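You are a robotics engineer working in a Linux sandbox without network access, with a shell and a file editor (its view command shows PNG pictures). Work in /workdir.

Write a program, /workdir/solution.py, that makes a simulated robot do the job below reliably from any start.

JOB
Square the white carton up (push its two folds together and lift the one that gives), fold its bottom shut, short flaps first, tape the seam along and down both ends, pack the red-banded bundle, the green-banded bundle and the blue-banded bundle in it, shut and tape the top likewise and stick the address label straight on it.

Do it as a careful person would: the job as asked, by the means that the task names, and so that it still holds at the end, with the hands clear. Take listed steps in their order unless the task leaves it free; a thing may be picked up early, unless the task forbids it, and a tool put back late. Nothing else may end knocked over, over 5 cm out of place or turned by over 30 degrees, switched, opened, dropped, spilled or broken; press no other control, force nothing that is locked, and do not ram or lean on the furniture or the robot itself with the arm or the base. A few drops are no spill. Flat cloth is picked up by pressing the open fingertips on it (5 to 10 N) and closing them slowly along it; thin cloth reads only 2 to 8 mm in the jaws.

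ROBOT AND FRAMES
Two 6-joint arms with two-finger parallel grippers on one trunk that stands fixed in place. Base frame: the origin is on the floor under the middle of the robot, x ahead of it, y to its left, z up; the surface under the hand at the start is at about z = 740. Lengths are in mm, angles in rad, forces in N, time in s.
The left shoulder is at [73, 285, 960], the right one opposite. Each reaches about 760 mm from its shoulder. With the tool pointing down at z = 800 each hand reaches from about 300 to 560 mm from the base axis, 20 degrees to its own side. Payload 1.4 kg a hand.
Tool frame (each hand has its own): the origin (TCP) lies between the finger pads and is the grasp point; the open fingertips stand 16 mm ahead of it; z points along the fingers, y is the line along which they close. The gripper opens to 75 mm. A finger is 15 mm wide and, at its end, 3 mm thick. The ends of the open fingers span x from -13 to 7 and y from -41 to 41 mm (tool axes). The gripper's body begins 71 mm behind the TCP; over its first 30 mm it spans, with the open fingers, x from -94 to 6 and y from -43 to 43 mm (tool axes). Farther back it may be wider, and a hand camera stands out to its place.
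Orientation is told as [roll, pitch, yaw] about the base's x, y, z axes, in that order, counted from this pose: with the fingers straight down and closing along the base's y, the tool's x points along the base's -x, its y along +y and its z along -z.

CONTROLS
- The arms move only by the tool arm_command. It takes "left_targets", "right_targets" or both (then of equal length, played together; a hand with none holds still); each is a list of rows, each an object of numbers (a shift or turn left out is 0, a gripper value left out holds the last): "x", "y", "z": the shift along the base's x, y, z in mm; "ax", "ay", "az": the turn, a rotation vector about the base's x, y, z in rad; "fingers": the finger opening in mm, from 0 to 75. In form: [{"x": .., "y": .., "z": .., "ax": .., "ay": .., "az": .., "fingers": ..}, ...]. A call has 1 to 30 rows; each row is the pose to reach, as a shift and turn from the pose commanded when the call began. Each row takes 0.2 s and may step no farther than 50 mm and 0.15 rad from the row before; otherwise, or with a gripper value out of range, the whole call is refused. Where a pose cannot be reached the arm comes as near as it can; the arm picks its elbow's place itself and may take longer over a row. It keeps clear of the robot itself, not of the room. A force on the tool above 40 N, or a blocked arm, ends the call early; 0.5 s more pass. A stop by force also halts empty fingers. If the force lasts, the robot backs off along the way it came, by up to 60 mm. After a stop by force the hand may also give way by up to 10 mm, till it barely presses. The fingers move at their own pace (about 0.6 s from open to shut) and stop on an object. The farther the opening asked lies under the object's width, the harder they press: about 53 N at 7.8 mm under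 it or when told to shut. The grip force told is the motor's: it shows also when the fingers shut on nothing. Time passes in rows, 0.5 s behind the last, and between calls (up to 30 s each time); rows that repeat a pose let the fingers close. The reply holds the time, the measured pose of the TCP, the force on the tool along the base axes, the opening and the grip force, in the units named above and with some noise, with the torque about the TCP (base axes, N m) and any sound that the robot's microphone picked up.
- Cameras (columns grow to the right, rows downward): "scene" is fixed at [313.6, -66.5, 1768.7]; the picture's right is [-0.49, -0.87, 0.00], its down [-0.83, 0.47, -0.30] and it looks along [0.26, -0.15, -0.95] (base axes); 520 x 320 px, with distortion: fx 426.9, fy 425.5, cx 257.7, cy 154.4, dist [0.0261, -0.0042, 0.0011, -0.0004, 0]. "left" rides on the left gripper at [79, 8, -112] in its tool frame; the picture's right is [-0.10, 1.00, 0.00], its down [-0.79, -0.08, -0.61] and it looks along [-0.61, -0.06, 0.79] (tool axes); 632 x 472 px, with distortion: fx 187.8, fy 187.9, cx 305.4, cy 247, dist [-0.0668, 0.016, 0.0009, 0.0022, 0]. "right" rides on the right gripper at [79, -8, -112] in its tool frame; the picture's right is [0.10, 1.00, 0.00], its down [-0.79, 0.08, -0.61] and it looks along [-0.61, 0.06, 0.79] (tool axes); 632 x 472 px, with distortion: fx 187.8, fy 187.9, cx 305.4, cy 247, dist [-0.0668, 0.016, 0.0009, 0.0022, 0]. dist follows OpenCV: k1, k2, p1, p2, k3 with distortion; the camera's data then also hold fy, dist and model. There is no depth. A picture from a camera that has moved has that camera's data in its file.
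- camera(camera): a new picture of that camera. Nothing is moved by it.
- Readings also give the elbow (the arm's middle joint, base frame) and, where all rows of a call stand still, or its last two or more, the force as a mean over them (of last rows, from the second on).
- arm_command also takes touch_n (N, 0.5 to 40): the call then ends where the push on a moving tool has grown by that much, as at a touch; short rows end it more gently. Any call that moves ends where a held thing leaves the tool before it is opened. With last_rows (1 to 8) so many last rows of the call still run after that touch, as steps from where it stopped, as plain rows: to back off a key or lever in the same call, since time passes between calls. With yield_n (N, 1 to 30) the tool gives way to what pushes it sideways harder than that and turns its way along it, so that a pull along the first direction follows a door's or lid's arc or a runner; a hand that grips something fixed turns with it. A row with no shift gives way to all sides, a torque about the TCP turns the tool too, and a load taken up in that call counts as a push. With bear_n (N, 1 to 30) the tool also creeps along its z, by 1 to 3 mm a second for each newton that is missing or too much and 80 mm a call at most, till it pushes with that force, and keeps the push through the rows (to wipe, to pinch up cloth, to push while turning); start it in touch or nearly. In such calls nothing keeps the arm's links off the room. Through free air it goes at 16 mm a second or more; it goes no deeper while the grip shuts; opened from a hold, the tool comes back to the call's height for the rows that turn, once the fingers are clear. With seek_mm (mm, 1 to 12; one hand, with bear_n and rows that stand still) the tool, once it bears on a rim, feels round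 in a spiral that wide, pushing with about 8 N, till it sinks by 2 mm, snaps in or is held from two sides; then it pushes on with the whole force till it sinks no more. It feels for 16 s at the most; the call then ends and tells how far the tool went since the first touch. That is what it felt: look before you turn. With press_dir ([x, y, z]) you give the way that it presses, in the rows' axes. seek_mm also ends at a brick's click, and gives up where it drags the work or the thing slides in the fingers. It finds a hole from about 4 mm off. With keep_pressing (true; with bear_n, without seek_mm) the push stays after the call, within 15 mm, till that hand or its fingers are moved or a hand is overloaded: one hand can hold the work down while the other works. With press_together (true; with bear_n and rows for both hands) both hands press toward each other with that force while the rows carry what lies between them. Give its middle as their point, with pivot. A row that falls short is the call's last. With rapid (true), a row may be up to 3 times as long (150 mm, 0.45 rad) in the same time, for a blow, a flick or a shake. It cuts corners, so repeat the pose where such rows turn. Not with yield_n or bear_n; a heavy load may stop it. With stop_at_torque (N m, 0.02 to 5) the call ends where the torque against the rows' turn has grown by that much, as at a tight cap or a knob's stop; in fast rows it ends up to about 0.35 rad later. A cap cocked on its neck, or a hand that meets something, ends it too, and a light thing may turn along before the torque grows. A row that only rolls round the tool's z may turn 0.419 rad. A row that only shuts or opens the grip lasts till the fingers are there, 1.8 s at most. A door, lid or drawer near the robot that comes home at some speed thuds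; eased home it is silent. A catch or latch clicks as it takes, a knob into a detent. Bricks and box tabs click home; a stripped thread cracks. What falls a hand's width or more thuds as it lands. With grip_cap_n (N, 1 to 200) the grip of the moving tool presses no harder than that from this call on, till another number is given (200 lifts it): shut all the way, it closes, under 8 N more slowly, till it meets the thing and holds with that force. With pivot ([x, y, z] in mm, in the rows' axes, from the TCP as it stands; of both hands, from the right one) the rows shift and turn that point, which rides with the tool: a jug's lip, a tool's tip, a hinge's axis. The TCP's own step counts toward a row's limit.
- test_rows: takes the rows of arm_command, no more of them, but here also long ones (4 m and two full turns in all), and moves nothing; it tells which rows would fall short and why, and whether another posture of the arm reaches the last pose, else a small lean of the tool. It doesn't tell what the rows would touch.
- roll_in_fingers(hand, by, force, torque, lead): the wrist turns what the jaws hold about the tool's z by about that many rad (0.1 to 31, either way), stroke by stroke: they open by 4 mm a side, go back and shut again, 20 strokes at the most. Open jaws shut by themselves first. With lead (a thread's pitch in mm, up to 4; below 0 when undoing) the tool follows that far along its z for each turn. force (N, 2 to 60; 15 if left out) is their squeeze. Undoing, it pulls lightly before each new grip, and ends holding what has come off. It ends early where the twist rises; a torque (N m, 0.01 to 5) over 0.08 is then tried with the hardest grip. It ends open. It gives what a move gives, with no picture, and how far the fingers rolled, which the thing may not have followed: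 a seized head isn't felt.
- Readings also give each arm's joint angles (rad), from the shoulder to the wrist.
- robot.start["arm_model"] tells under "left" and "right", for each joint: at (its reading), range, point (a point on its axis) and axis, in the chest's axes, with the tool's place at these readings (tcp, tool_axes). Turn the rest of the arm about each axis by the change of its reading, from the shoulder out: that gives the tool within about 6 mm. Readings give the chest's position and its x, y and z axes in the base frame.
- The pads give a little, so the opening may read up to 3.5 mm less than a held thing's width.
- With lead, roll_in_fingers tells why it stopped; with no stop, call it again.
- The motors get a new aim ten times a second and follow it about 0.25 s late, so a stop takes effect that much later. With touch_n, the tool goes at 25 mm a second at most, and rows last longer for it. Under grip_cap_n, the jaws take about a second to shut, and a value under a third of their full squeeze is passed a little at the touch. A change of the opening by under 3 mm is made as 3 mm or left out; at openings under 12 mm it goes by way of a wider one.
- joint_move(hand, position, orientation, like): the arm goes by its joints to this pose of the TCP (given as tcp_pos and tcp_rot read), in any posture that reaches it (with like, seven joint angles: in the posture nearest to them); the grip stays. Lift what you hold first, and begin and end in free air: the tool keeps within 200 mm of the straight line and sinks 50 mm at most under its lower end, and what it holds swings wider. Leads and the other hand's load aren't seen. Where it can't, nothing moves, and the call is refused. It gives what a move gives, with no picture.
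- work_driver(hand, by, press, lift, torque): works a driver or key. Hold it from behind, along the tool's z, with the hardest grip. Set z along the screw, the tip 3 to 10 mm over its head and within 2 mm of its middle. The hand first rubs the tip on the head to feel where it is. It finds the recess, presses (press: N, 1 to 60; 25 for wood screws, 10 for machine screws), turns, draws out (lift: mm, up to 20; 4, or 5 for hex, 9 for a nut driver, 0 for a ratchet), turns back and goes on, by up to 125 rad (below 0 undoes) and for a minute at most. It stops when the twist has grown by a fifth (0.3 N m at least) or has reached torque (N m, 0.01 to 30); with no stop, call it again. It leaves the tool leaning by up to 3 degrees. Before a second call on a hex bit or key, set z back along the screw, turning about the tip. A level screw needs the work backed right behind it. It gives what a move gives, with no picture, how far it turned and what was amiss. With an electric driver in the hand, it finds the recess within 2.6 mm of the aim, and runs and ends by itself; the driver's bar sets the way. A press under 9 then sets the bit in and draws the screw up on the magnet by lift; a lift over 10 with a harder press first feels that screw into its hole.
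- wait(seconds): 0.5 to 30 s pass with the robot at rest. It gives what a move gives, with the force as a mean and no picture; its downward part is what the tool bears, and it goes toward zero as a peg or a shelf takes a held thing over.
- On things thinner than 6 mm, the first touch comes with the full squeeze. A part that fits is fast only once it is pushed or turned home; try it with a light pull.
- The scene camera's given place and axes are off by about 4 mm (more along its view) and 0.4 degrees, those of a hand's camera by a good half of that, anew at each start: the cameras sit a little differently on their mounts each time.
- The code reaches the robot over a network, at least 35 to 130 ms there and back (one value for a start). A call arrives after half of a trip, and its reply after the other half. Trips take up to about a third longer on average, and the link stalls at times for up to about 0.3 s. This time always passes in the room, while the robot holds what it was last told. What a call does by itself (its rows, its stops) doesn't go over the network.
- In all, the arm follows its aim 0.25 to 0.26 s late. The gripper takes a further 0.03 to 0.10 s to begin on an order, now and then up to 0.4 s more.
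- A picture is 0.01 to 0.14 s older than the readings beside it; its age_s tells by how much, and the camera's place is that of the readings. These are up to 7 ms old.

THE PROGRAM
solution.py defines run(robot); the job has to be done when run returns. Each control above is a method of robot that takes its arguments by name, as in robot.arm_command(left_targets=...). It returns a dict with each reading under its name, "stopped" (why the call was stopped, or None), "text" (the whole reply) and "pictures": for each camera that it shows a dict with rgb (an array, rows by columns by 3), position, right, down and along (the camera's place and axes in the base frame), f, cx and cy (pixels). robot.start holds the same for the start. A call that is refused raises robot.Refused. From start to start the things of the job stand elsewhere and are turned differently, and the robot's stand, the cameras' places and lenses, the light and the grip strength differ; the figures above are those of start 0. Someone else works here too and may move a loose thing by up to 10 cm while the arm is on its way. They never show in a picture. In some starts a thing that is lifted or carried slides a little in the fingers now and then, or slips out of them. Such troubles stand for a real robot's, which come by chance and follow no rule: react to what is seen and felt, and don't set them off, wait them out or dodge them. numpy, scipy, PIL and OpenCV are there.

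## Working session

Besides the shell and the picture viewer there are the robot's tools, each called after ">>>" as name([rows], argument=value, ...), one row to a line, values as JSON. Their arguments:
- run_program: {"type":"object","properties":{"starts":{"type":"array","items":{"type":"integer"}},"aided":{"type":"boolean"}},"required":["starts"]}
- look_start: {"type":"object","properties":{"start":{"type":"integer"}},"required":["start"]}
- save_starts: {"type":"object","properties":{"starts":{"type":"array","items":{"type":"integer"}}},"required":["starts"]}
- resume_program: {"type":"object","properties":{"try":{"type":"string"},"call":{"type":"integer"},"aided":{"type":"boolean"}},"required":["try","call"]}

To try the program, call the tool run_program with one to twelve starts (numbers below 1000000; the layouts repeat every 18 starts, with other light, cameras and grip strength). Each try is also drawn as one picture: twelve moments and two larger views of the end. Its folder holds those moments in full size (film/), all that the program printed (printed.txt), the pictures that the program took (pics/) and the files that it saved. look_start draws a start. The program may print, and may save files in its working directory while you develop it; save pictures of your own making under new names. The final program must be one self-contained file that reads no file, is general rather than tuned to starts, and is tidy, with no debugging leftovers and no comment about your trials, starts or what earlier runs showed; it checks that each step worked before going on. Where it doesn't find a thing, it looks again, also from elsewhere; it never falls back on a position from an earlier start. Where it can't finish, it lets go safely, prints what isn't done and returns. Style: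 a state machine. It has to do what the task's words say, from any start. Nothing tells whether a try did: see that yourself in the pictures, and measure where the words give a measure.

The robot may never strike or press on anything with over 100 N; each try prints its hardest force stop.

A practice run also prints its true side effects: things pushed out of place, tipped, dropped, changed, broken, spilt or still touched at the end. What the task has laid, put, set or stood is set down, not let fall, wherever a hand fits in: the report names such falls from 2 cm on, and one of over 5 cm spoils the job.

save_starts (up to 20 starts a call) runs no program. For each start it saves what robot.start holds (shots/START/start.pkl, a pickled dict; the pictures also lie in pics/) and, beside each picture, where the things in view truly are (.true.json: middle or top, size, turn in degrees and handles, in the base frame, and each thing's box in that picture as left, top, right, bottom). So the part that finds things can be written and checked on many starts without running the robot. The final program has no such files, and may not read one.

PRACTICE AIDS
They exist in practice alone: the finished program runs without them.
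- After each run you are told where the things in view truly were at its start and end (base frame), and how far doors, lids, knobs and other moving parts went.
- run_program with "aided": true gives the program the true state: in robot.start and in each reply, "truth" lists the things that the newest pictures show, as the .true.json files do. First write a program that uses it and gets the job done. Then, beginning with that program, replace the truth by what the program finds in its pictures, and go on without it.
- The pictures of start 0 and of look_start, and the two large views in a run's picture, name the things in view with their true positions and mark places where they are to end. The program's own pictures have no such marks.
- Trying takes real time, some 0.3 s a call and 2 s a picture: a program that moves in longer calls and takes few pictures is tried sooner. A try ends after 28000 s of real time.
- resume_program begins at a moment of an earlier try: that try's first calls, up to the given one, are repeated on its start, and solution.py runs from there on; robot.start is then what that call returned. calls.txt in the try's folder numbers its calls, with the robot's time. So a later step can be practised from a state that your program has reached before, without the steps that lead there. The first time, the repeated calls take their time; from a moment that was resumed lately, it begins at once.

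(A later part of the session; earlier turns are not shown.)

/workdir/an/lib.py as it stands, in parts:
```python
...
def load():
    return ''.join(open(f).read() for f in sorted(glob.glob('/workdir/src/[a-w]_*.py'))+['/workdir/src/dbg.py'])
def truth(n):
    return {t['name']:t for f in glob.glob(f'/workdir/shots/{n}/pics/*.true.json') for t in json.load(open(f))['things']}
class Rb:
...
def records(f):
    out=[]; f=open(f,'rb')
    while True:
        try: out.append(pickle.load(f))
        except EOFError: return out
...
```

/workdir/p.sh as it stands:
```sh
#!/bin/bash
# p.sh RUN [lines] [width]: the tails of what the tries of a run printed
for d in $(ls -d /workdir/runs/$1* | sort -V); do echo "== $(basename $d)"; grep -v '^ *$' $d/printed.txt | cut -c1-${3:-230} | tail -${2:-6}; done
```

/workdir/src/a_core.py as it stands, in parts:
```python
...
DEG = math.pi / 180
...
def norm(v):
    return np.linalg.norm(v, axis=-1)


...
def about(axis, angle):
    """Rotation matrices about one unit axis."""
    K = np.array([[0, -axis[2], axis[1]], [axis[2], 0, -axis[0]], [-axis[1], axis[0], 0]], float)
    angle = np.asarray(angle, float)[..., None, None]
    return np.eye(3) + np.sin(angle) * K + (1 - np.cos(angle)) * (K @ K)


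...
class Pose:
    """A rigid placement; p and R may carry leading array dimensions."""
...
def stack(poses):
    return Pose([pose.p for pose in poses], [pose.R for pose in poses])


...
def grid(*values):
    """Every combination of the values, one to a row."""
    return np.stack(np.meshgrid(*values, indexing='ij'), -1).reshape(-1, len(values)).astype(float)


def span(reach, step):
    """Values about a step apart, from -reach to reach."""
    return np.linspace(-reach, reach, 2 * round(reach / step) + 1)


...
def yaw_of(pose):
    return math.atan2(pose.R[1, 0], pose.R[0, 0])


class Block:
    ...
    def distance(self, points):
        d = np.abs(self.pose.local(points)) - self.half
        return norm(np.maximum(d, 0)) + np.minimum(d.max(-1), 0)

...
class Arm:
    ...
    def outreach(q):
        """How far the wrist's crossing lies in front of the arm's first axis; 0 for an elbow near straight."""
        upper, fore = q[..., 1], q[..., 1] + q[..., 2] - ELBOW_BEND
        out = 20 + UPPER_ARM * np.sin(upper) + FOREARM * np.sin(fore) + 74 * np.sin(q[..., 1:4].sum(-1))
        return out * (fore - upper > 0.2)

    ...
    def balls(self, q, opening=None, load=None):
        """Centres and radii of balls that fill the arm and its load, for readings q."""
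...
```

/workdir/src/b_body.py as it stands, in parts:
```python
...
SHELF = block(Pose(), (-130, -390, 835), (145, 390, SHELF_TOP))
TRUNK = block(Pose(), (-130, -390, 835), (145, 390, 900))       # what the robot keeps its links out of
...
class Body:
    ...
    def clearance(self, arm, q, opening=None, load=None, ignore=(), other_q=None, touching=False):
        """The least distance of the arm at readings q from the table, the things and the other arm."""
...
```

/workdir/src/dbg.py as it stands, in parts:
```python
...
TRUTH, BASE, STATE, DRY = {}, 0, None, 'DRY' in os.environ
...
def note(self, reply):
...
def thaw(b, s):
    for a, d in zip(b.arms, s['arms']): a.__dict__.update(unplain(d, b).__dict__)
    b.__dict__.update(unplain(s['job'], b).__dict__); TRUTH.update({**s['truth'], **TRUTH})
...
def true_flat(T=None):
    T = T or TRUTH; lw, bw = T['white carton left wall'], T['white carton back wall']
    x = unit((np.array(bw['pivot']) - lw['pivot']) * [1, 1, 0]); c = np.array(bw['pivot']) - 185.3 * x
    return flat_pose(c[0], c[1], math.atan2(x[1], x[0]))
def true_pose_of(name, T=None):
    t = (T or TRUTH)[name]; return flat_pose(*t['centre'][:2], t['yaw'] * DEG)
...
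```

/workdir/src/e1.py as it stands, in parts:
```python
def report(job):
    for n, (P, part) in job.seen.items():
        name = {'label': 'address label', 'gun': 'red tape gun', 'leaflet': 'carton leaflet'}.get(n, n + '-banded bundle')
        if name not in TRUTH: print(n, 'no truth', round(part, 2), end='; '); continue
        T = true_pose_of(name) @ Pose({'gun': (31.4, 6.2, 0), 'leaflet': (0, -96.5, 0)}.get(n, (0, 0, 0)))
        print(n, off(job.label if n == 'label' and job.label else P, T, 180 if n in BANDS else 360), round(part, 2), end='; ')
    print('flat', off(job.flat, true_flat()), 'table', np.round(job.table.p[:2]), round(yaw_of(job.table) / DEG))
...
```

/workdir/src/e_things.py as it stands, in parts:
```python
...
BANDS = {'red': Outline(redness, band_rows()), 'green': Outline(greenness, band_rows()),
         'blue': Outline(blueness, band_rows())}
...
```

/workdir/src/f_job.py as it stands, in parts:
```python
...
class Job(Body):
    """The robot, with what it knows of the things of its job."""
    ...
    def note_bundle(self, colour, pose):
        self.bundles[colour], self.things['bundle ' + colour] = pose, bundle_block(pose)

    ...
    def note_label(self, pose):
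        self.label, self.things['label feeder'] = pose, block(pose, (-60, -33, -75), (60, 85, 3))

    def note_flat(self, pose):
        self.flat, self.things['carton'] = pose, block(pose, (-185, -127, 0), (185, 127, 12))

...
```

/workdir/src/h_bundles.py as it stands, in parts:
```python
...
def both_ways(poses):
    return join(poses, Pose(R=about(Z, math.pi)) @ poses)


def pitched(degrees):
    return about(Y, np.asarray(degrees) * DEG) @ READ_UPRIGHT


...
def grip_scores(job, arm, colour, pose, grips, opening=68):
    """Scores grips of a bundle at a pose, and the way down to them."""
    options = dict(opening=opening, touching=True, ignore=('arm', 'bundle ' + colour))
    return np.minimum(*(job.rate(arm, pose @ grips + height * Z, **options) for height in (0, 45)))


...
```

```bash
cd /workdir && ./p.sh 081_start6 70 150 | tail -n +7
```

```text
   locate_bundle ('green', 6, '(0 -1 -0.1)')
   locate_bundle ('blue', 6, '(-0 -3 -2.8)')
[69] -> shelve t=0 real=124
   locate_bundle ('red', 1, '(0 2 -0.4)')
   locate_bundle ('red', 1, '(3 -3 0.3)')
   carry_bundle ('right', 'red', array([  80., -105.,  856.]), [77.0, -105.0, 873.0])
[83] -> shelve t=0 real=140
   locate_bundle ('green', 1, '(-2 -1 0.2)')
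   locate_bundle ('green', 1, '(-0 -1 -0.2)')
   carry_bundle ('left', 'green', array([ 80., -10., 856.]), [81.0, -8.0, 873.0])
[99] -> shelve t=0 real=157
   locate_bundle ('blue', 1, '(-0 -3 -0.5)')
   locate_bundle ('blue', 1, '(-0 -1 0.0)')
   carry_bundle ('left', 'blue', array([ 80.,  85., 856.]), [80.0, 85.0, 873.0])
[114] -> shelve t=0 real=174
[114] -> place_flat t=0 real=174
   find_flat_again (array([ 256.55, -302.36,  740.  ]), -134, '(-2 -2 0.7)')
[121] -> place_flat t=222 real=192
   find_flat_again (array([ 290.02, -226.6 ,  740.  ]), -108, '(-0 -0 -0.1)')
[123] -> square_up t=0 real=195
   find_flat_again (array([ 288.68, -227.79,  740.  ]), -108, '(-2 -1 -0.2)')
   find_flat_again (array([ 288.96, -226.02,  740.  ]), -107, '(-1 0 0.8)')
SHORT 132 right row 7 (row 7: the arm would meet the robot's body; short by 5.0 mm and 0.017 rad)
   [132] 6 0 | [ 288. -235.  746.] yaw -108 [-0. -1.  0.] th 2 L0 R-0 F0 B0 | l[0. 0. 0.] r[0. 0. 0.]
SHORT 133 right row 1 (row 1: the arm would meet the robot's body; short by 3.0 mm and 0.017 rad)
   [133] 12 0 | [ 288. -235.  746.] yaw -108 [-0. -1.  0.] th 2 L0 R-0 F0 B0 | l[0. 0. 0.] r[0. 0. 0.]
SHORT 134 right row 2 (row 2: the arm would meet the robot's body; short by 7.0 mm and 0.035 rad)
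   [134] 18 0 | [ 287. -235.  746.] yaw -108 [-0. -1.  0.] th 2 L0 R-0 F0 B0 | l[0. 0. 0.] r[0. 0. 0.]
SHORT 135 right row 1 (row 1: the arm would meet the robot's body; short by 6.0 mm and 0.017 rad)
   [135] 18 4 | [ 287. -236.  746.] yaw -107 [-0. -1.  0.] th 2 L0 R-0 F0 B0 | l[0. 0. 0.] r[0. 0. 0.]
SHORT 136 right row 1 (row 1: the arm would meet the robot's body; short by 5.0 mm and 0.017 rad)
   [136] 18 12 | [ 287. -236.  746.] yaw -107 [-0. -1.  0.] th 2 L0 R-0 F0 B0 | l[0. 0. 0.] r[0. 0. 0.]
SHORT 137 right row 1 (row 1: the arm would meet the robot's body; short by 7.0 mm and 0.017 rad)
   [137] 18 24 | [ 287. -236.  746.] yaw -107 [-0. -1.  0.] th 2 L0 R-0 F0 B0 | l[0. 0. 0.] r[0. 0. 0.]
SHORT 138 right row 1 (row 1: the arm would meet the robot's body; short by 7.0 mm and 0.017 rad)
   [138] 25 10 0 | [ 287. -236.  746.] yaw -107 [-0. -1.  0.] th 2 L0 R-0 F0 B0 | l[0. 0. 0.] r[0. 0. 0.]
SHORT 139 right row 1 (row 1: the arm would meet the robot's body; short by 8.0 mm and 0.0 rad)
   [139] 35 6 0 | [ 287. -236.  746.] yaw -107 [-0. -1.  0.] th 2 L0 R-0 F0 B0 | l[0. 0. 0.] r[0. 0. 0.]
SHORT 140 right row 1 (row 1: the arm would meet the robot's body; short by 3.0 mm and 0.0 rad)
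   [140] 50 4 0 | [ 287. -236.  746.] yaw -107 [-0. -1.  0.] th 2 L0 R-0 F0 B0 | l[0. 0. 0.] r[0. 0. 0.]
SHORT 141 right row 1 (row 1: the arm would meet the robot's body; short by 8.0 mm and 0.0 rad)
   [141] 70 4 0 | [ 287. -236.  746.] yaw -107 [-0. -1.  0.] th 2 L0 R-0 F0 B0 | l[0. 0. 0.] r[0. 0. 0.]
SHORT 142 right row 1 (row 1: the arm would meet the robot's body; short by 6.0 mm and 0.0 rad)
   [142] 90 3 2 | [ 287. -236.  746.] yaw -107 [-0. -1.  0.] th 2 L0 R-0 F0 B0 | l[0. 0. 0.] r[0. 0. 0.]
SHORT 143 right row 1 (row 1: the arm would meet the robot's body; short by 8.0 mm and 0.0 rad)
   [143] 95 1 5 | [ 287. -236.  746.] yaw -107 [-0. -1.  0.] th 2 L0 R-0 F0 B0 | l[0. 0. 0.] r[0. 0. 0.]
SHORT 146 right row 1 (row 1: the arm would meet the robot's body; short by 9.0 mm and 0.0 rad)
   [146] 110 3 | [ 293. -214.  747.] yaw -107 [-0.02 -1.    0.  ] th 2 L0 R0 F0 B0 | l[43. -3. -1.] r[0. 0. 0.]
SHORT 147 right row 2 (row 2: the arm would meet the robot's body; short by 13.0 mm and 0.0 rad)
   [147] 122 2 | [ 294. -207.  746.] yaw -107 [-0. -1. -0.] th 2 L0 R0 F0 B0 | l[43. -2. -1.] r[0. 0. 0.]
SHORT 148 right row 2 (row 2: the arm would meet the robot's body; short by 8.0 mm and 0.0 rad)
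   [148] 135 2 | [ 295. -201.  746.] yaw -107 [-0. -1. -0.] th 2 L0 R0 F0 B0 | l[43. -2. -1.] r[0. 0. 0.]
   [149] 135 2 | [ 295. -199.  746.] yaw -107 [-0. -1. -0.] th 2 L0 R0 F0 B0 | l[43. -2. -1.] r[ 6.  6. -3.]
   [150] 120 1 | [ 295. -199.  746.] yaw -107 [-0. -1. -0.] th 2 L0 R0 F0 B0 | l[43. -2. -1.] r[ 2.  6. -1.]
   [151] 105 1 | [ 295. -199.  746.] yaw -107 [-0. -1. -0.] th 2 L0 R0 F0 B0 | l[43. -2. -1.] r[ 1.  2. -1.]
   [152] 95 0 | [ 295. -199.  746.] yaw -107 [-0. -1. -0.] th 2 L0 R0 F0 B0 | l[44. -3. -1.] r[-0. -2.  0.]
[153] -> stand_up t=267 real=232
guess [ 309. -167.  817.] yaw -108 [ 0. -1.  0.] th 81 L0 R0 F0 B0
[153]  [ 295. -199.  746.] yaw -107 [-0. -1. -0.] th 2 L0 R0 F0 B0
[156]  [ 295. -199.  746.] yaw -107 [-0. -1. -0.] th 2 L0 R0 F0 B0
[158]  [ 295. -199.  746.] yaw -107 [ 0. -1.  0.] th 2 L0 R0 F0 B0
[161]  [ 295. -199.  747.] yaw -107 [ 0. -1.  0.] th 2 L0 R0 F0 B0
[163]  [ 295. -199.  747.] yaw -107 [ 0. -1.  0.] th 2 L0 R0 F0 B0
end 163
```

```bash
cd /workdir && ./p.sh 081_start0 70 150 | tail -n +8 | grep -v '\->'; ./p.sh 081_start9 70 150 | tail -n +14| grep -v '\->'; python3 - <<'EOF'
exec(open('/workdir/an/lib.py').read()); exec(load())
L=records('/workdir/runs/081_start6/log.pkl'); job=Job(Rb(1)); thaw(job,pickle.loads([r for r in records('/workdir/runs/081_start6/state.pkl') if r[1]=='square_up'][0][2]))
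for k in (131,132,134,147):
    job.note(L[k]); R=job.right; print(k,R.q.round(2),R.read.p); c,r=R.balls(R.q,64); print('  shelf',(SHELF.distance(c)-r)[:12].round(),'trunk',(TRUNK.distance(c)-r).min().round(), (TRUNK.distance(c)-r).argmin(), c[(TRUNK.distance(c)-r).argmin()], 'base',(norm(c[8:]-R.base)-r[8:]).min().round(), 'clear',job.clearance(R,R.q,opening=64,touching=True,ignore=('arm','carton')).round(), R.outreach(R.q))
EOF
```

```text
   locate_bundle ('blue', 6, '(-16 2 0.2)')
   locate_bundle ('green', 1, '(-14 2 0.2)')
SHORT 80 right row 2 (row 2: the arm would meet the robot's body; short by 6.0 mm and 0.017 rad)
   locate_bundle ('green', 1, '(-11 -4 1.0)')
   carry_bundle ('right', 'green', array([  80., -105.,  856.]), [92.0, -102.0, 873.0])
   locate_bundle ('red', 1, '(-19 3 0.5)')
   locate_bundle ('red', 1, '(-16 3 -0.4)')
   slide_bundle ('left', 'red', array([501.21, -60.7 , 740.  ]), [545.0, -64.0, 757.0], '(28 -0 -29.2)')
   locate_bundle ('red', 1, '(-15 3 -1.2)')
SHORT 109 right row 1 (row 1: the arm would meet the robot's body; short by 4.0 mm and 0.0 rad)
   locate_bundle ('red', 1, '(-28 4 0.7)')
   carry_bundle ('right', 'red', array([ 80., -10., 856.]), [98.0, -8.0, 873.0])
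   locate_bundle ('blue', 1, '(-16 2 0.8)')
   locate_bundle ('blue', 1, '(-16 3 -0.4)')
   slide_bundle ('right', 'blue', array([ 581.35, -136.24,  740.  ]), [619.0, -133.0, 757.0], '(21 6 -9.6)')
   locate_bundle ('blue', 1, '(-16 2 -0.4)')
   locate_bundle ('blue', 1, '(-12 2 -0.1)')
   slide_bundle ('right', 'blue', array([ 577.82, -130.16,  740.  ]), [599.0, -137.0, 757.0], '(9 -5 16.3)')
   locate_bundle ('blue', 1, '(-12 2 -0.6)')
   locate_bundle ('blue', 1, '(-16 3 -0.3)')
   slide_bundle ('right', 'blue', array([ 586.56, -134.68,  740.  ]), [601.0, -137.0, 757.0], '(-1 1 -30.2)')
   locate_bundle ('blue', 1, '(-12 1 -0.6)')
   locate_bundle ('blue', 1, '(-15 4 -0.4)')
   slide_bundle ('right', 'blue', array([ 585.4 , -133.86,  740.  ]), [602.0, -137.0, 757.0], '(1 1 -30.1)')
   locate_bundle ('blue', 1, '(-11 2 -0.7)')
   locate_bundle ('blue', 1, '(-16 1 -0.5)')
   slide_bundle ('right', 'blue', array([ 586.72, -132.96,  740.  ]), [608.0, -135.0, 757.0], '(5 -1 -30.0)')
   locate_bundle ('blue', 1, '(-12 4 -0.7)')
   locate_bundle ('blue', 1, '(-13 2 -1.0)')
   slide_bundle ('right', 'blue', array([ 592.2, -134.1,  740. ]), [610.0, -135.0, 757.0], '(4 1 -30.6)')
   locate_bundle ('blue', 1, '(-11 2 -1.4)')
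   locate_bundle ('blue', 1, '(-17 3 -0.1)')
   slide_bundle ('right', 'blue', array([ 571.64, -133.33,  740.  ]), [615.0, -133.0, 757.0], '(27 4 -29.0)')
   locate_bundle ('blue', 1, '(-11 1 -1.0)')
   locate_bundle ('blue', 1, '(-15 1 -0.0)')
   slide_bundle ('right', 'blue', array([ 573.17, -129.78,  740.  ]), [615.0, -133.0, 757.0], '(27 -2 -29.9)')
   locate_bundle ('blue', 1, '(-12 4 -0.3)')
   locate_bundle ('blue', 1, '(-16 3 0.2)')
   slide_bundle ('right', 'blue', array([ 575.16, -131.96,  740.  ]), [616.0, -132.0, 757.0], '(24 3 -28.8)')
   locate_bundle ('blue', 1, '(-11 2 -1.1)')
   locate_bundle ('blue', 1, '(-15 4 -0.3)')
   slide_bundle ('right', 'blue', array([ 574.6 , -129.11,  740.  ]), [621.0, -132.0, 757.0], '(31 1 -30.5)')
   locate_bundle ('blue', 1, '(-14 3 -0.6)')
   locate_bundle ('blue', 1, '(-16 2 -0.2)')
   slide_bundle ('right', 'blue', array([ 581.  , -128.27,  740.  ]), [616.0, -130.0, 757.0], '(19 0 -24.9)')
shelve: it does not get on
shelve: it does not get on
end 234
   locate_bundle ('blue', 1, '(-8 -3 -0.2)')
SHORT 95 right row 2 (row 2: the arm would meet the robot's body; short by 6.0 mm and 0.0 rad)
   locate_bundle ('blue', 1, '(1 1 -1.2)')
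   carry_bundle ('right', 'blue', array([  80., -105.,  856.]), [85.0, -103.0, 873.0])
   locate_bundle ('green', 1, '(-10 3 0.7)')
   locate_bundle ('green', 1, '(2 -14 -14.9)')
   slide_bundle ('left', 'green', array([559.75,  65.81, 740.  ]), [642.0, 36.0, 767.0], '(84 -44 17.0)')
   locate_bundle ('green', 1, 'None')
   locate_bundle ('green', 1, '(-1 -4 -1.4)')
shelve: the green-banded bundle is not where it was
   locate_bundle ('green', 1, '(-4 -19 -44.5)')
shelve: the green-banded bundle is not where it was
end 119
131 [-1.1   0.71  2.14  0.73  1.16  0.69] [ 231.4 -433.3  762.6]
  shelf [156. 209. 267. 228. 198. 182. 176. 148. 153. 149. 152. 148.] trunk 59.0 57 [ 220.46 -423.96  906.25] base 186.0 clear 7.0 287.7862899158758
SHORT 2 right row 7 (row 7: the arm would meet the robot's body; short by 5.0 mm and 0.017 rad)
132 [-1.08  0.71  2.16  0.74  1.14  0.69] [ 233.4 -423.9  764.3]
  shelf [156. 208. 266. 227. 196. 178. 172. 142. 151. 147. 149. 146.] trunk 54.0 46 [ 175.32 -445.32  808.54] base 183.0 clear 15.0 283.22455109743754
SHORT 3 right row 2 (row 2: the arm would meet the robot's body; short by 7.0 mm and 0.035 rad)
134 [-1.08  0.71  2.16  0.73  1.14  0.7 ] [ 233.6 -423.4  764.2]
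  shelf [156. 208. 266. 227. 196. 178. 171. 142. 151. 148. 149. 146.] trunk 54.0 46 [ 175.48 -444.66  808.46] base 183.0 clear 16.0 282.7168824470768
SHORT 4 right row 2 (row 2: the arm would meet the robot's body; short by 13.0 mm and 0.0 rad)
147 [-1.03  0.7   2.23  0.73  1.1   0.72] [ 234.3 -395.   769.4]
  shelf [157. 209. 267. 224. 189. 166. 154. 123. 143. 142. 140. 138.] trunk 35.0 46 [ 176.37 -419.18  812.27] base 172.0 clear 14.0 265.1963252362913
```

```bash
cd /workdir && cat > an/b2.py <<'EOF'
exec(open('/workdir/an/lib.py').read()); exec(load())
job=Job(Rb(1)); O=grid(span(70,10),(0,-10,10,-20,20),(0,-15,15),(0,-25,25))
G=both_ways(stack([Pose([x,0,23+abs(r)/7],about(Z,y*DEG)@about(X,r*DEG)@pitched(p)) for p,r,y,x in O])); O=np.vstack([O,O])
for n in range(18):
    TRUTH.clear(); TRUTH.update(truth(n)); job.things={}; job.note_flat(true_flat()); job.note_label(true_pose_of('address label')+75*Z); out=''
    for c in BANDS: job.note_bundle(c,true_pose_of(c+'-banded bundle'))
    for c in BANDS:
        B=job.bundles[c]; sc=np.max([grip_scores(job,a,c,B,G) for a in job.arms],0)
        lv=[sc[m].max() for m in ((np.abs(O[:,0])<=45)&(O[:,1]==0)&(O[:,2]==0),(O[:,1]==0)&(O[:,2]==0),(np.abs(O[:,1])<=10)&(O[:,2]==0),(O[:,2]==0),O[:,0]<99)]
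        if lv[0]<0.3: out+=f' {c} {B.p[:2]} {yaw_of(B)/DEG:.0f} {np.round(lv,1)}'
    print(n,out)
EOF
python3 an/b2.py; cat an/probe3.py | head -30; grep -l test_rows old/e/*.py old/src_077/*.py
```

```text
0  red [694. -12.] -123 [-3.2 -0.6 -0.4 -0.3  0.6] blue [ 647. -138.] 94 [-11.6  -8.7  -5.1   1.    1. ]
1  red [689.  39.] 144 [-2.7  0.7  0.7  1.   1. ]
2 
3 
4 
5 
6 
7  blue [661. -11.] 154 [-0.6 -0.6 -0.3  0.1  0.4]
8 
9  green [691.  24.] -104 [-9.7 -4.8 -2.1 -0.9 -0.6]
10  red [695. -18.] -32 [-6.5  0.1  0.6  0.6  0.6]
11  red [682.  93.] -57 [-2.1 -0.3  0.3  0.8  0.8]
12  red [666. -38.] -79 [-7.8 -3.  -1.8  0.5  0.6]
13 
14 
15 
16 
17 
exec(open('/workdir/an/lib.py').read()); exec(load())
import re
b = Body(Rb(1)); L, R = b.left, b.right; L.fingers = R.fingers = 0
D, lf, rf = pickle.load(open('/workdir/runs/068_start1/probe.pkl', 'rb'))
rows = []
for l, r, t in D:
    m = re.search(r'\(row (\d+): ([^;]*); short by ([\d.]+) mm', t)
    k = int(m.group(1)) - 1 if m else len(l) - 1
    (TL, pl, _), (TR, pr, _) = L.chain(l[k]), R.chain(r[k])
    def line(T, p): return np.vstack([np.linspace(p[2], p[3], 11), np.linspace(p[3], p[4], 4)[1:], np.linspace(p[4], T.p, 11)[1:]])
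    a, c = line(TL, pl), line(TR, pr); d = norm(a[:, None] - c); i, j = np.unravel_index(d.argmin(), d.shape)
    rows.append((bool(m), round(d.min()), i, j, float(m.group(3)) if m else 0, k))
for h in (True, False):
    print(h, sorted([(int(x[1]), int(x[2]), int(x[3])) for x in rows if x[0] == h], key=lambda x: (min(x[1:]), max(x[1:]))))
old/e/e54.py
old/e/e8.py
old/src_077/e54.py
old/src_077/e8.py
```

```bash
cd /workdir && cat > an/b3.py <<'EOF'
exec(open('/workdir/an/lib.py').read()); exec(load())
job=Job(Rb(1)); O=grid(span(70,10),span(40,10),span(30,7.5),(0,-25,25,-35,35))
G=both_ways(stack([Pose([x,0,23+abs(r)/7],about(Z,y*DEG)@about(X,r*DEG)@pitched(p)) for p,r,y,x in O])); O=np.vstack([O,O])
for n,c in ((9,'green'),(7,'blue'),(12,'red'),(0,'red')):
    TRUTH.clear(); TRUTH.update(truth(n)); job.things={}; job.note_flat(true_flat()); job.note_label(true_pose_of('address label')+75*Z); out=''
    for k in BANDS: job.note_bundle(k,true_pose_of(k+'-banded bundle'))
    B=job.bundles[c]
    for a in job.arms:
        sc=grip_scores(job,a,c,B,G); cost=np.abs(O[:,1])/30+np.abs(O[:,2])/25+np.abs(O[:,3])/100
        print(n,a.name,[(O[k].astype(int).tolist(),round(float(sc[k]),1)) for k in np.argsort(cost+100*(sc<0.25))[:4] if sc[k]>0.25])
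EOF
python3 an/b3.py; cat old/e/e8.py | head -20
```

```text
9 left [([-30, 40, 0, 0], 0.8), ([-20, 40, 0, 0], 0.5), ([0, -40, 0, 0], 0.3), ([-20, 40, 0, -25], 0.8)]
9 right [([-40, -40, 0, 0], 0.4), ([-30, -40, 0, -25], 0.6), ([-40, -40, -7, 0], 0.3), ([-30, -40, 0, -35], 0.7)]
7 left [([-50, -30, 22, 25], 0.3), ([-30, -30, 22, -35], 1.0), ([-30, 30, -22, -35], 0.4), ([-30, -40, 15, -35], 0.6)]
7 right [([-30, 30, 0, 0], 0.5), ([-30, 30, 0, -25], 1.0), ([-40, 20, 15, 0], 0.4), ([10, -30, -7, 0], 0.4)]
12 left [([-50, 20, 0, -25], 0.5), ([-50, 30, 0, 0], 0.6), ([-50, 20, 0, -35], 0.6), ([-50, 20, 7, -25], 0.6)]
12 right [([20, 30, -7, 0], 0.8), ([10, 30, -7, 0], 0.8), ([-30, -30, -7, 0], 0.5), ([0, 40, 0, 0], 0.9)]
0 left [([-50, -40, -22, 0], 0.5), ([-40, -40, -22, 0], 0.9), ([20, 40, -22, 0], 0.3), ([-50, -40, -22, -25], 0.5)]
0 right [([-50, 0, -7, -35], 0.5), ([-50, 0, -15, -25], 0.6), ([-50, -10, -7, -25], 0.3), ([-50, 0, -15, -35], 0.7)]
def run(robot):
    b = Body(robot); start1(b); C = true_flat() + [-1, 5, 0]; L, R = b.left, b.right
    del b.things['green-banded bundle']
    t = math.tan(11 * DEG); leans = np.arange(-0.6, 0.61, 0.1)
    PR = best(b, R, [tip_pose(C, (188.5, 0, 1.5), (-t, l, -1), y=sg * X) for sg in (1, -1) for l in leans], np.abs(np.r_[leans, leans]), opening=0)
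    PL = best(b, L, [tip_pose(C, (-188.5, 0, 1.5), (t, l, -1), y=sg * X) for sg in (1, -1) for l in leans], np.abs(np.r_[leans, leans]), opening=0, ignore=('arm',))
    x, y = C.R[:, 0], C.R[:, 1]
    b.travel(R, PR + 12 * x + 60 * Z, 0); b.travel(L, PL + -8 * x + 70 * Z, 0)
    for a, P in ((R, PR + 10 * x), (L, PL + -6 * x)):
        b.move(a, P + 10 * Z); b.settle(a); st(b, a, C); snap(b, a, a.name + 'a')
        b.move(a, P + -8 * Z, speed=30); st(b, a, C, 'touch'); b.move(a, P, speed=30); st(b, a, C)
    for F in (4, 15, 25, 33):
        b.follow({R: [Step(PR, -F * x)], L: [Step(PL, F * x)]}, 40); st(b, L, C, F, ()); st(b, R, C, F)
    for z in (6, 14, 28):
        if b.move(R, PR + z * Z, push=-33 * x, speed=30): break
        st(b, R, C, 'lift')
    snap(b, R, 'rb'); snap(b, L, 'lb')
    b.move(R, PR, push=-33 * x, speed=30)
    b.follow({R: [Step(PR + 5 * x)], L: [Step(PL + -5 * x)]}, 40); st(b, R, C)
    b.follow({R: [Step(PR + 5 * x + 60 * Z)], L: [Step(PL + -5 * x + 80 * Z)]}); snap(b, R, 'rc'); print(tr(b))
```

```bash
cd /workdir && ls && wc -l src/*.py && cat src/a_core.py
```

```text
__pycache__
an
crop.py
dev
dry.py
film.py
go.sh
kin0.py
lg.py
mk.py
mk.sh
old
p.sh
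p2.sh
p3.sh
pics
pr.sh
runs
shots
show.py
solution.py
src
start0
v
  318 src/a_core.py
  285 src/b_body.py
  261 src/c_see.py
   53 src/d_carton.py
  124 src/dbg.py
   16 src/e1.py
   16 src/e2.py
   74 src/e_things.py
   88 src/f_job.py
  114 src/g_survey.py
  171 src/h_bundles.py
  109 src/i_open.py
   28 src/w_run.py
 1657 total
import math
from collections import Counter

import cv2
import numpy as np
from scipy.ndimage import map_coordinates, uniform_filter
from scipy.spatial.transform import Rotation

X, Y, Z = np.eye(3)
TABLE = 740.0
DEG = math.pi / 180


class Failed(Exception):
    """A step could not be done."""


# ---------------------------------------------------------------- geometry

def norm(v):
    return np.linalg.norm(v, axis=-1)


def unit(v):
    v = np.asarray(v, float)
    return v / norm(v)[..., None]


def turn(v):
    """Rotation matrix of a rotation vector (or of an array of them)."""
    return Rotation.from_rotvec(np.asarray(v, float)).as_matrix()


def turn_of(R):
    return Rotation.from_matrix(R).as_rotvec()


def about(axis, angle):
    """Rotation matrices about one unit axis."""
    K = np.array([[0, -axis[2], axis[1]], [axis[2], 0, -axis[0]], [-axis[1], axis[0], 0]], float)
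    angle = np.asarray(angle, float)[..., None, None]
    return np.eye(3) + np.sin(angle) * K + (1 - np.cos(angle)) * (K @ K)


def wrap(angle):
    return (angle + math.pi) % (2 * math.pi) - math.pi


def axes(z, x=None, y=None):
    """Rotation matrix with this z axis and, as nearly as can be, this x or y axis."""
    z = unit(z)
    if x is None:
        x = np.cross(y, z)
    x = unit(x - z * np.dot(x, z))
    return np.column_stack([x, np.cross(z, x), z])


class Pose:
    """A rigid placement; p and R may carry leading array dimensions."""

    def __init__(self, p=(0, 0, 0), R=np.eye(3)):
        self.p, self.R = np.array(p, float), np.array(R, float)

    def __matmul__(self, other):
        return Pose(self.p + (self.R @ other.p[..., None])[..., 0], self.R @ other.R)

    def __add__(self, shift):
        return Pose(self.p + shift, self.R)

    def __getitem__(self, index):
        return Pose(self.p[index], self.R[index])

    def inverse(self):
        back = np.swapaxes(self.R, -1, -2)
        return Pose(-(back @ self.p[..., None])[..., 0], back)

    def at(self, points):
        """Points of this frame in the outer frame."""
        points = np.asarray(points, float)
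        if points.ndim == 1:
            return self.R @ points + self.p
        return points @ np.swapaxes(self.R, -1, -2) + self.p[..., None, :]

    def local(self, points):
        return (np.asarray(points, float) - self.p) @ self.R

    def nudged(self, change):
        """Shifted by change[:3] and turned by change[3:] (degrees), both in its own axes."""
        return self @ Pose(change[:3], turn(np.asarray(change[3:6]) * DEG))

    def toward(self, other, part):
        return Pose(self.p + part * (other.p - self.p), turn(part * turn_of(other.R @ self.R.T)) @ self.R)

    def gap(self, other):
        return norm(other.p - self.p), norm(turn_of(other.R @ self.R.T))


def stack(poses):
    return Pose([pose.p for pose in poses], [pose.R for pose in poses])


def join(*arrays):
    return Pose(np.concatenate([poses.p for poses in arrays]), np.concatenate([poses.R for poses in arrays]))


def placed(spot, R, point):
    """The pose in orientation R (or an array of them) that puts a point of its own on a spot."""
    return Pose(spot - R @ np.asarray(point, float), R)


def grid(*values):
    """Every combination of the values, one to a row."""
    return np.stack(np.meshgrid(*values, indexing='ij'), -1).reshape(-1, len(values)).astype(float)


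def span(reach, step):
    """Values about a step apart, from -reach to reach."""
    return np.linspace(-reach, reach, 2 * round(reach / step) + 1)


def slid(pose, change):
    """A pose shifted along the base's x and y and turned about the upright (degrees); or an array of such."""
    change = np.asarray(change, float)
    return Pose(pose.p + change[..., :3] * [1, 1, 0], about(Z, change[..., 2] * DEG) @ pose.R)


def flat_pose(x, y, yaw, z=TABLE):
    return Pose([x, y, z], about(Z, yaw))


def yaw_of(pose):
    return math.atan2(pose.R[1, 0], pose.R[0, 0])


class Block:
    """An oriented box that the arms keep clear of."""

    def __init__(self, pose, size):
        self.pose, self.half = pose, np.asarray(size, float) / 2

    def distance(self, points):
        d = np.abs(self.pose.local(points)) - self.half
        return norm(np.maximum(d, 0)) + np.minimum(d.max(-1), 0)

    def hides(self, eye, points):
        """Which of the points lie behind the block, seen from the eye."""
        origin, way = self.pose.local(eye), (points - eye) @ self.pose.R + 1e-9
        a, b = (-self.half - origin) / way, (self.half - origin) / way
        enter, leave = np.minimum(a, b).max(-1), np.maximum(a, b).min(-1)
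        return (enter < leave) & (leave > 0) & (enter < 1 - 5 / norm(way))


def block(pose, low, high):
    low, high = np.array(low, float), np.array(high, float)
    return Block(pose @ Pose((low + high) / 2), high - low)


def solve(residual, x, prior, scale, rounds=5):
    """Robust least squares; prior holds each unknown's spread about zero. Gives them and their doubt."""
    x, prior = np.array(x, float), np.asarray(prior, float)
    for k in range(rounds):
        r = residual(x)
        if k % 3 == 0:
            J = np.array([(residual(x + 0.01 * e) - r) / 0.01 for e in np.eye(len(x))]).T
        width = scale * max(1.0, 2.0 ** (rounds - 3 - k))
        weight = 1 / (width ** 2 + r ** 2)
        H = J.T @ (J * weight[:, None]) + np.diag(prior ** -2.0)
        x -= np.linalg.solve(H, J.T @ (weight * r) + x / prior ** 2)
    return x, np.sqrt(np.diag(np.linalg.inv(H)))


# ---------------------------------------------------------------- arm model

LOW = np.array([-2.583, -1.536, 0.035, -1.536, 0.035, -2.059])
HIGH = np.array([3.019, 2.059, 3.054, 1.536, 3.107, 2.059])
STIFFNESS = np.array([80, 80, 80, 10, 10, 10.0])               # N m per rad, of the joint servos
FLEX = np.array([0.08, 0.08, 0.03, 0.35, 0.35, 0.35]) * DEG    # rad per N m, unseen by the encoders
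PLAY = np.array([0, 0, 0, 0.13, 0.13, 0]) * DEG
UPPER_ARM, FOREARM, ELBOW_BEND = 264.0, math.hypot(245, 60), math.atan2(60, 245)
WRIST_TO_TOOL = np.array([44.0, 0, 166.3])
TIP = np.array([0, 0, 16.0])
READ_UPRIGHT = np.diag([-1.0, 1.0, -1.0])


def hand_balls(opening):
    """The gripper and its camera as balls (x, y, z, radius) in the tool frame."""
    balls = []
    for side in (1, -1):
        for z, xs, r in ((14, (-6, 4), 2), (5, (-13, -4, 4), 3), (-7, (-22, -9, 3), 4.5), (-21, (-32, -15, 1), 7),
                         (-37, (-46, -24, -2), 10), (-58, (-80, -55, -30, -5), 14)):
            balls += [(x, side * (opening / 2 + r), z, r) for x in xs]
        balls += [(x, side * 26, -86, 19) for x in (-77, -44, -11)]
    balls += [(x, 0, -86, 19) for x in (-77, -11)] + [(-44, 0, z, 35) for z in (-120, -155, -190)]
    balls += [(10, 0, -125, 14), (40, 0, -125, 14), (82, -9, -120, 24), (82, 9, -120, 24)]
    return np.array(balls, float)


class Arm:
    """One arm: its kinematics, what was last read from it, and how far these readings are off."""

    def __init__(self, name):
        self.name, self.side = name, 1 if name == 'left' else -1
        self.base = np.array([60.0, 300.0 * self.side, 960.0])
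        self.tool_axes = np.array([[1.0, 0, 0], [0, 0, -self.side], [0, self.side, 0]])
        self.errors = np.zeros(15)      # joint zeros (deg), base shift (mm), camera mount (mm, deg)
        self.fingers = 75.0
        self.hold()
        self.trim = np.zeros(6)
        self.q = self.read = self.sent = self.aim = self.force = self.opening = self.squeeze = self.mount = None

    def hold(self, grip=None, balls=(), weight=0.0):
        """Notes what the hand holds: the tool's pose in its frame, balls that fill it, and its weight."""
        self.load, self.held = np.reshape(balls, (-1, 4)).astype(float), 0.0 if grip is None else self.opening
        self.weight = (0.0, TIP)
        if grip is not None:
            self.load[:, :3] = grip.local(self.load[:, :3])
            self.weight = (weight, grip.local(0 * X))

    def chain(self, q):
        """Tool pose, joint places and joint axes for joint angles (or an array of them)."""
        q = np.asarray(q, float)
        R0 = about(Z, -self.side * q[..., 0])
        R1, R2, R3 = (R0 @ about(Y, q[..., 1:k].sum(-1)) for k in (2, 3, 4))
        R4 = R3 @ about(-self.side * X, q[..., 4])
        R = R4 @ about(Y, q[..., 5]) @ self.tool_axes
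        shoulder = self.base + 20 * R0[..., 0]
        elbow = shoulder + UPPER_ARM * R1[..., 2]
        wrist = elbow + R2 @ np.array([-60.0, 0, 245])
        cross = wrist + 74 * R3[..., 2]
        places = np.stack([shoulder - 20 * R0[..., 0], shoulder, elbow, wrist, cross, cross], -2)
        ways = np.stack([-self.side * R0[..., 2], R0[..., 1], R0[..., 1], R0[..., 1],
                         -self.side * R3[..., 0], R4[..., 1]], -2)
        return Pose(cross + R @ WRIST_TO_TOOL, R), places, ways

    def tool(self, q):
        return self.chain(q)[0]

    @staticmethod
    def outreach(q):
        """How far the wrist's crossing lies in front of the arm's first axis; 0 for an elbow near straight."""
        upper, fore = q[..., 1], q[..., 1] + q[..., 2] - ELBOW_BEND
        out = 20 + UPPER_ARM * np.sin(upper) + FOREARM * np.sin(fore) + 74 * np.sin(q[..., 1:4].sum(-1))
        return out * (fore - upper > 0.2)

    def joints(self, pose):
        """Joint angles for a tool pose (or an array of them), and their least room to a limit."""
        d = pose.p - pose.R @ WRIST_TO_TOOL - self.base
        heading = np.arctan2(d[..., 1], d[..., 0])
        R = about(Z, -heading) @ pose.R
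        q4 = np.arccos(np.clip(-self.side * R[..., 1, 2], -1, 1))
        pitch = np.arctan2(R[..., 0, 2], R[..., 2, 2])
        roll = about(-self.side * X, -q4) @ about(Y, -pitch) @ R @ self.tool_axes.T
        out = np.hypot(d[..., 0], d[..., 1]) - 20 - 74 * np.sin(pitch)
        up = d[..., 2] - 74 * np.cos(pitch)
        c = (out ** 2 + up ** 2 - UPPER_ARM ** 2 - FOREARM ** 2) / (2 * UPPER_ARM * FOREARM)
        bend = np.arccos(np.clip(c, -1, 1))
        q1 = np.arctan2(out, up) - np.arctan2(FOREARM * np.sin(bend), UPPER_ARM + FOREARM * np.cos(bend))
        q2 = bend + ELBOW_BEND
        q = np.stack([-self.side * heading, q1, q2, wrap(pitch - q1 - q2), q4,
                      np.arctan2(roll[..., 0, 2], roll[..., 0, 0])], -1)
        room = np.minimum(np.minimum(q - LOW, HIGH - q).min(-1), bend - 0.25 - 3 * np.maximum(c - 1, 0))
        return q, room

    def torques(self, q, force, point, moment=(0, 0, 0)):
        """Joint torques (N m) that a force at a point of the tool and a moment (N mm) give."""
        tool, places, ways = self.chain(q)
        return (ways * (np.cross(tool.at(point) - places, force) + moment)).sum(-1) / 1000

    def sag(self, q, outside=0.0):
        """How far the links bend beyond the encoders, under their weight and outside torques."""
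        tool, places, ways = self.chain(q)
        masses = ((1.24, (places[1] + places[2]) / 2), (0.85, (places[2] + places[3]) / 2),
                  (0.46, 0.3 * places[3] + 0.7 * places[4]), (0.35, tool.at([-44, 0, -160])),
                  (0.6, tool.at([-35, 0, -90])))
        torque = np.zeros(6) + outside
        for k, (mass, centre) in enumerate(masses):
            torque[:k + 2] += (ways * np.cross(centre - places, -9.81e-3 * mass * Z)).sum(-1)[:k + 2]
        return FLEX * torque + PLAY * np.tanh(torque / 0.05)

    def order(self, q, torque=0.0):
        """The joint command that holds the arm at q, carries its load and exerts these torques."""
        torque = torque + self.torques(q, self.weight[0] * Z, self.weight[1])
        return q - self.sag(q, -torque) + torque / STIFFNESS + self.trim

    def row(self, pose, fingers):
        """A row of arm_command that leads to a pose."""
        values = np.r_[pose.p - self.sent.p, turn_of(pose.R @ self.sent.R.T)]
        row = dict(zip(('x', 'y', 'z', 'ax', 'ay', 'az'), map(float, values)))
        if fingers is not None:
            row['fingers'] = self.fingers = float(fingers)
        return row

    def bent(self):
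        """The joints as read, with the bending that the present load gives."""
        strain = self.q - self.joints(self.sent)[0]
        strain -= np.clip(strain, -0.7 * DEG, 0.7 * DEG)
        return self.q + self.sag(self.q, strain * STIFFNESS)

    def true_pose(self, bent=None, errors=None):
        bent = self.bent() if bent is None else bent
        errors = self.errors if errors is None else errors
        return self.tool(bent + errors[:6] * DEG) + errors[6:9]

    def reach(self, pose):
        """The readings at which the tool truly stands at this pose, and their room to the limits."""
        q, room = self.joints(pose + -self.errors[6:9])
        q = q - self.errors[:6] * DEG
        return q, np.minimum(room, np.minimum(q - LOW, HIGH - q).min(-1))

    def balls(self, q, opening=None, load=None):
        """Centres and radii of balls that fill the arm and its load, for readings q."""
        tool, places, _ = self.chain(np.asarray(q) + self.errors[:6] * DEG)
        hand = np.vstack([hand_balls(self.fingers if opening is None else opening),
                          self.load if load is None else load])
        links = [places[..., a, :] * (1 - t) + places[..., a + 1, :] * t
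                 for a, t in ((1, 0.45), (1, 0.7), (1, 1), (2, 0.25), (2, 0.5), (2, 0.75), (2, 1), (3, 0.6))]
        centres = np.concatenate([np.stack(links, -2), tool.at(hand[:, :3])], -2) + self.errors[6:9]
        return centres, np.r_[42, 42, 52, 48, 44, 40, 42, 40, hand[:, 3]]
```

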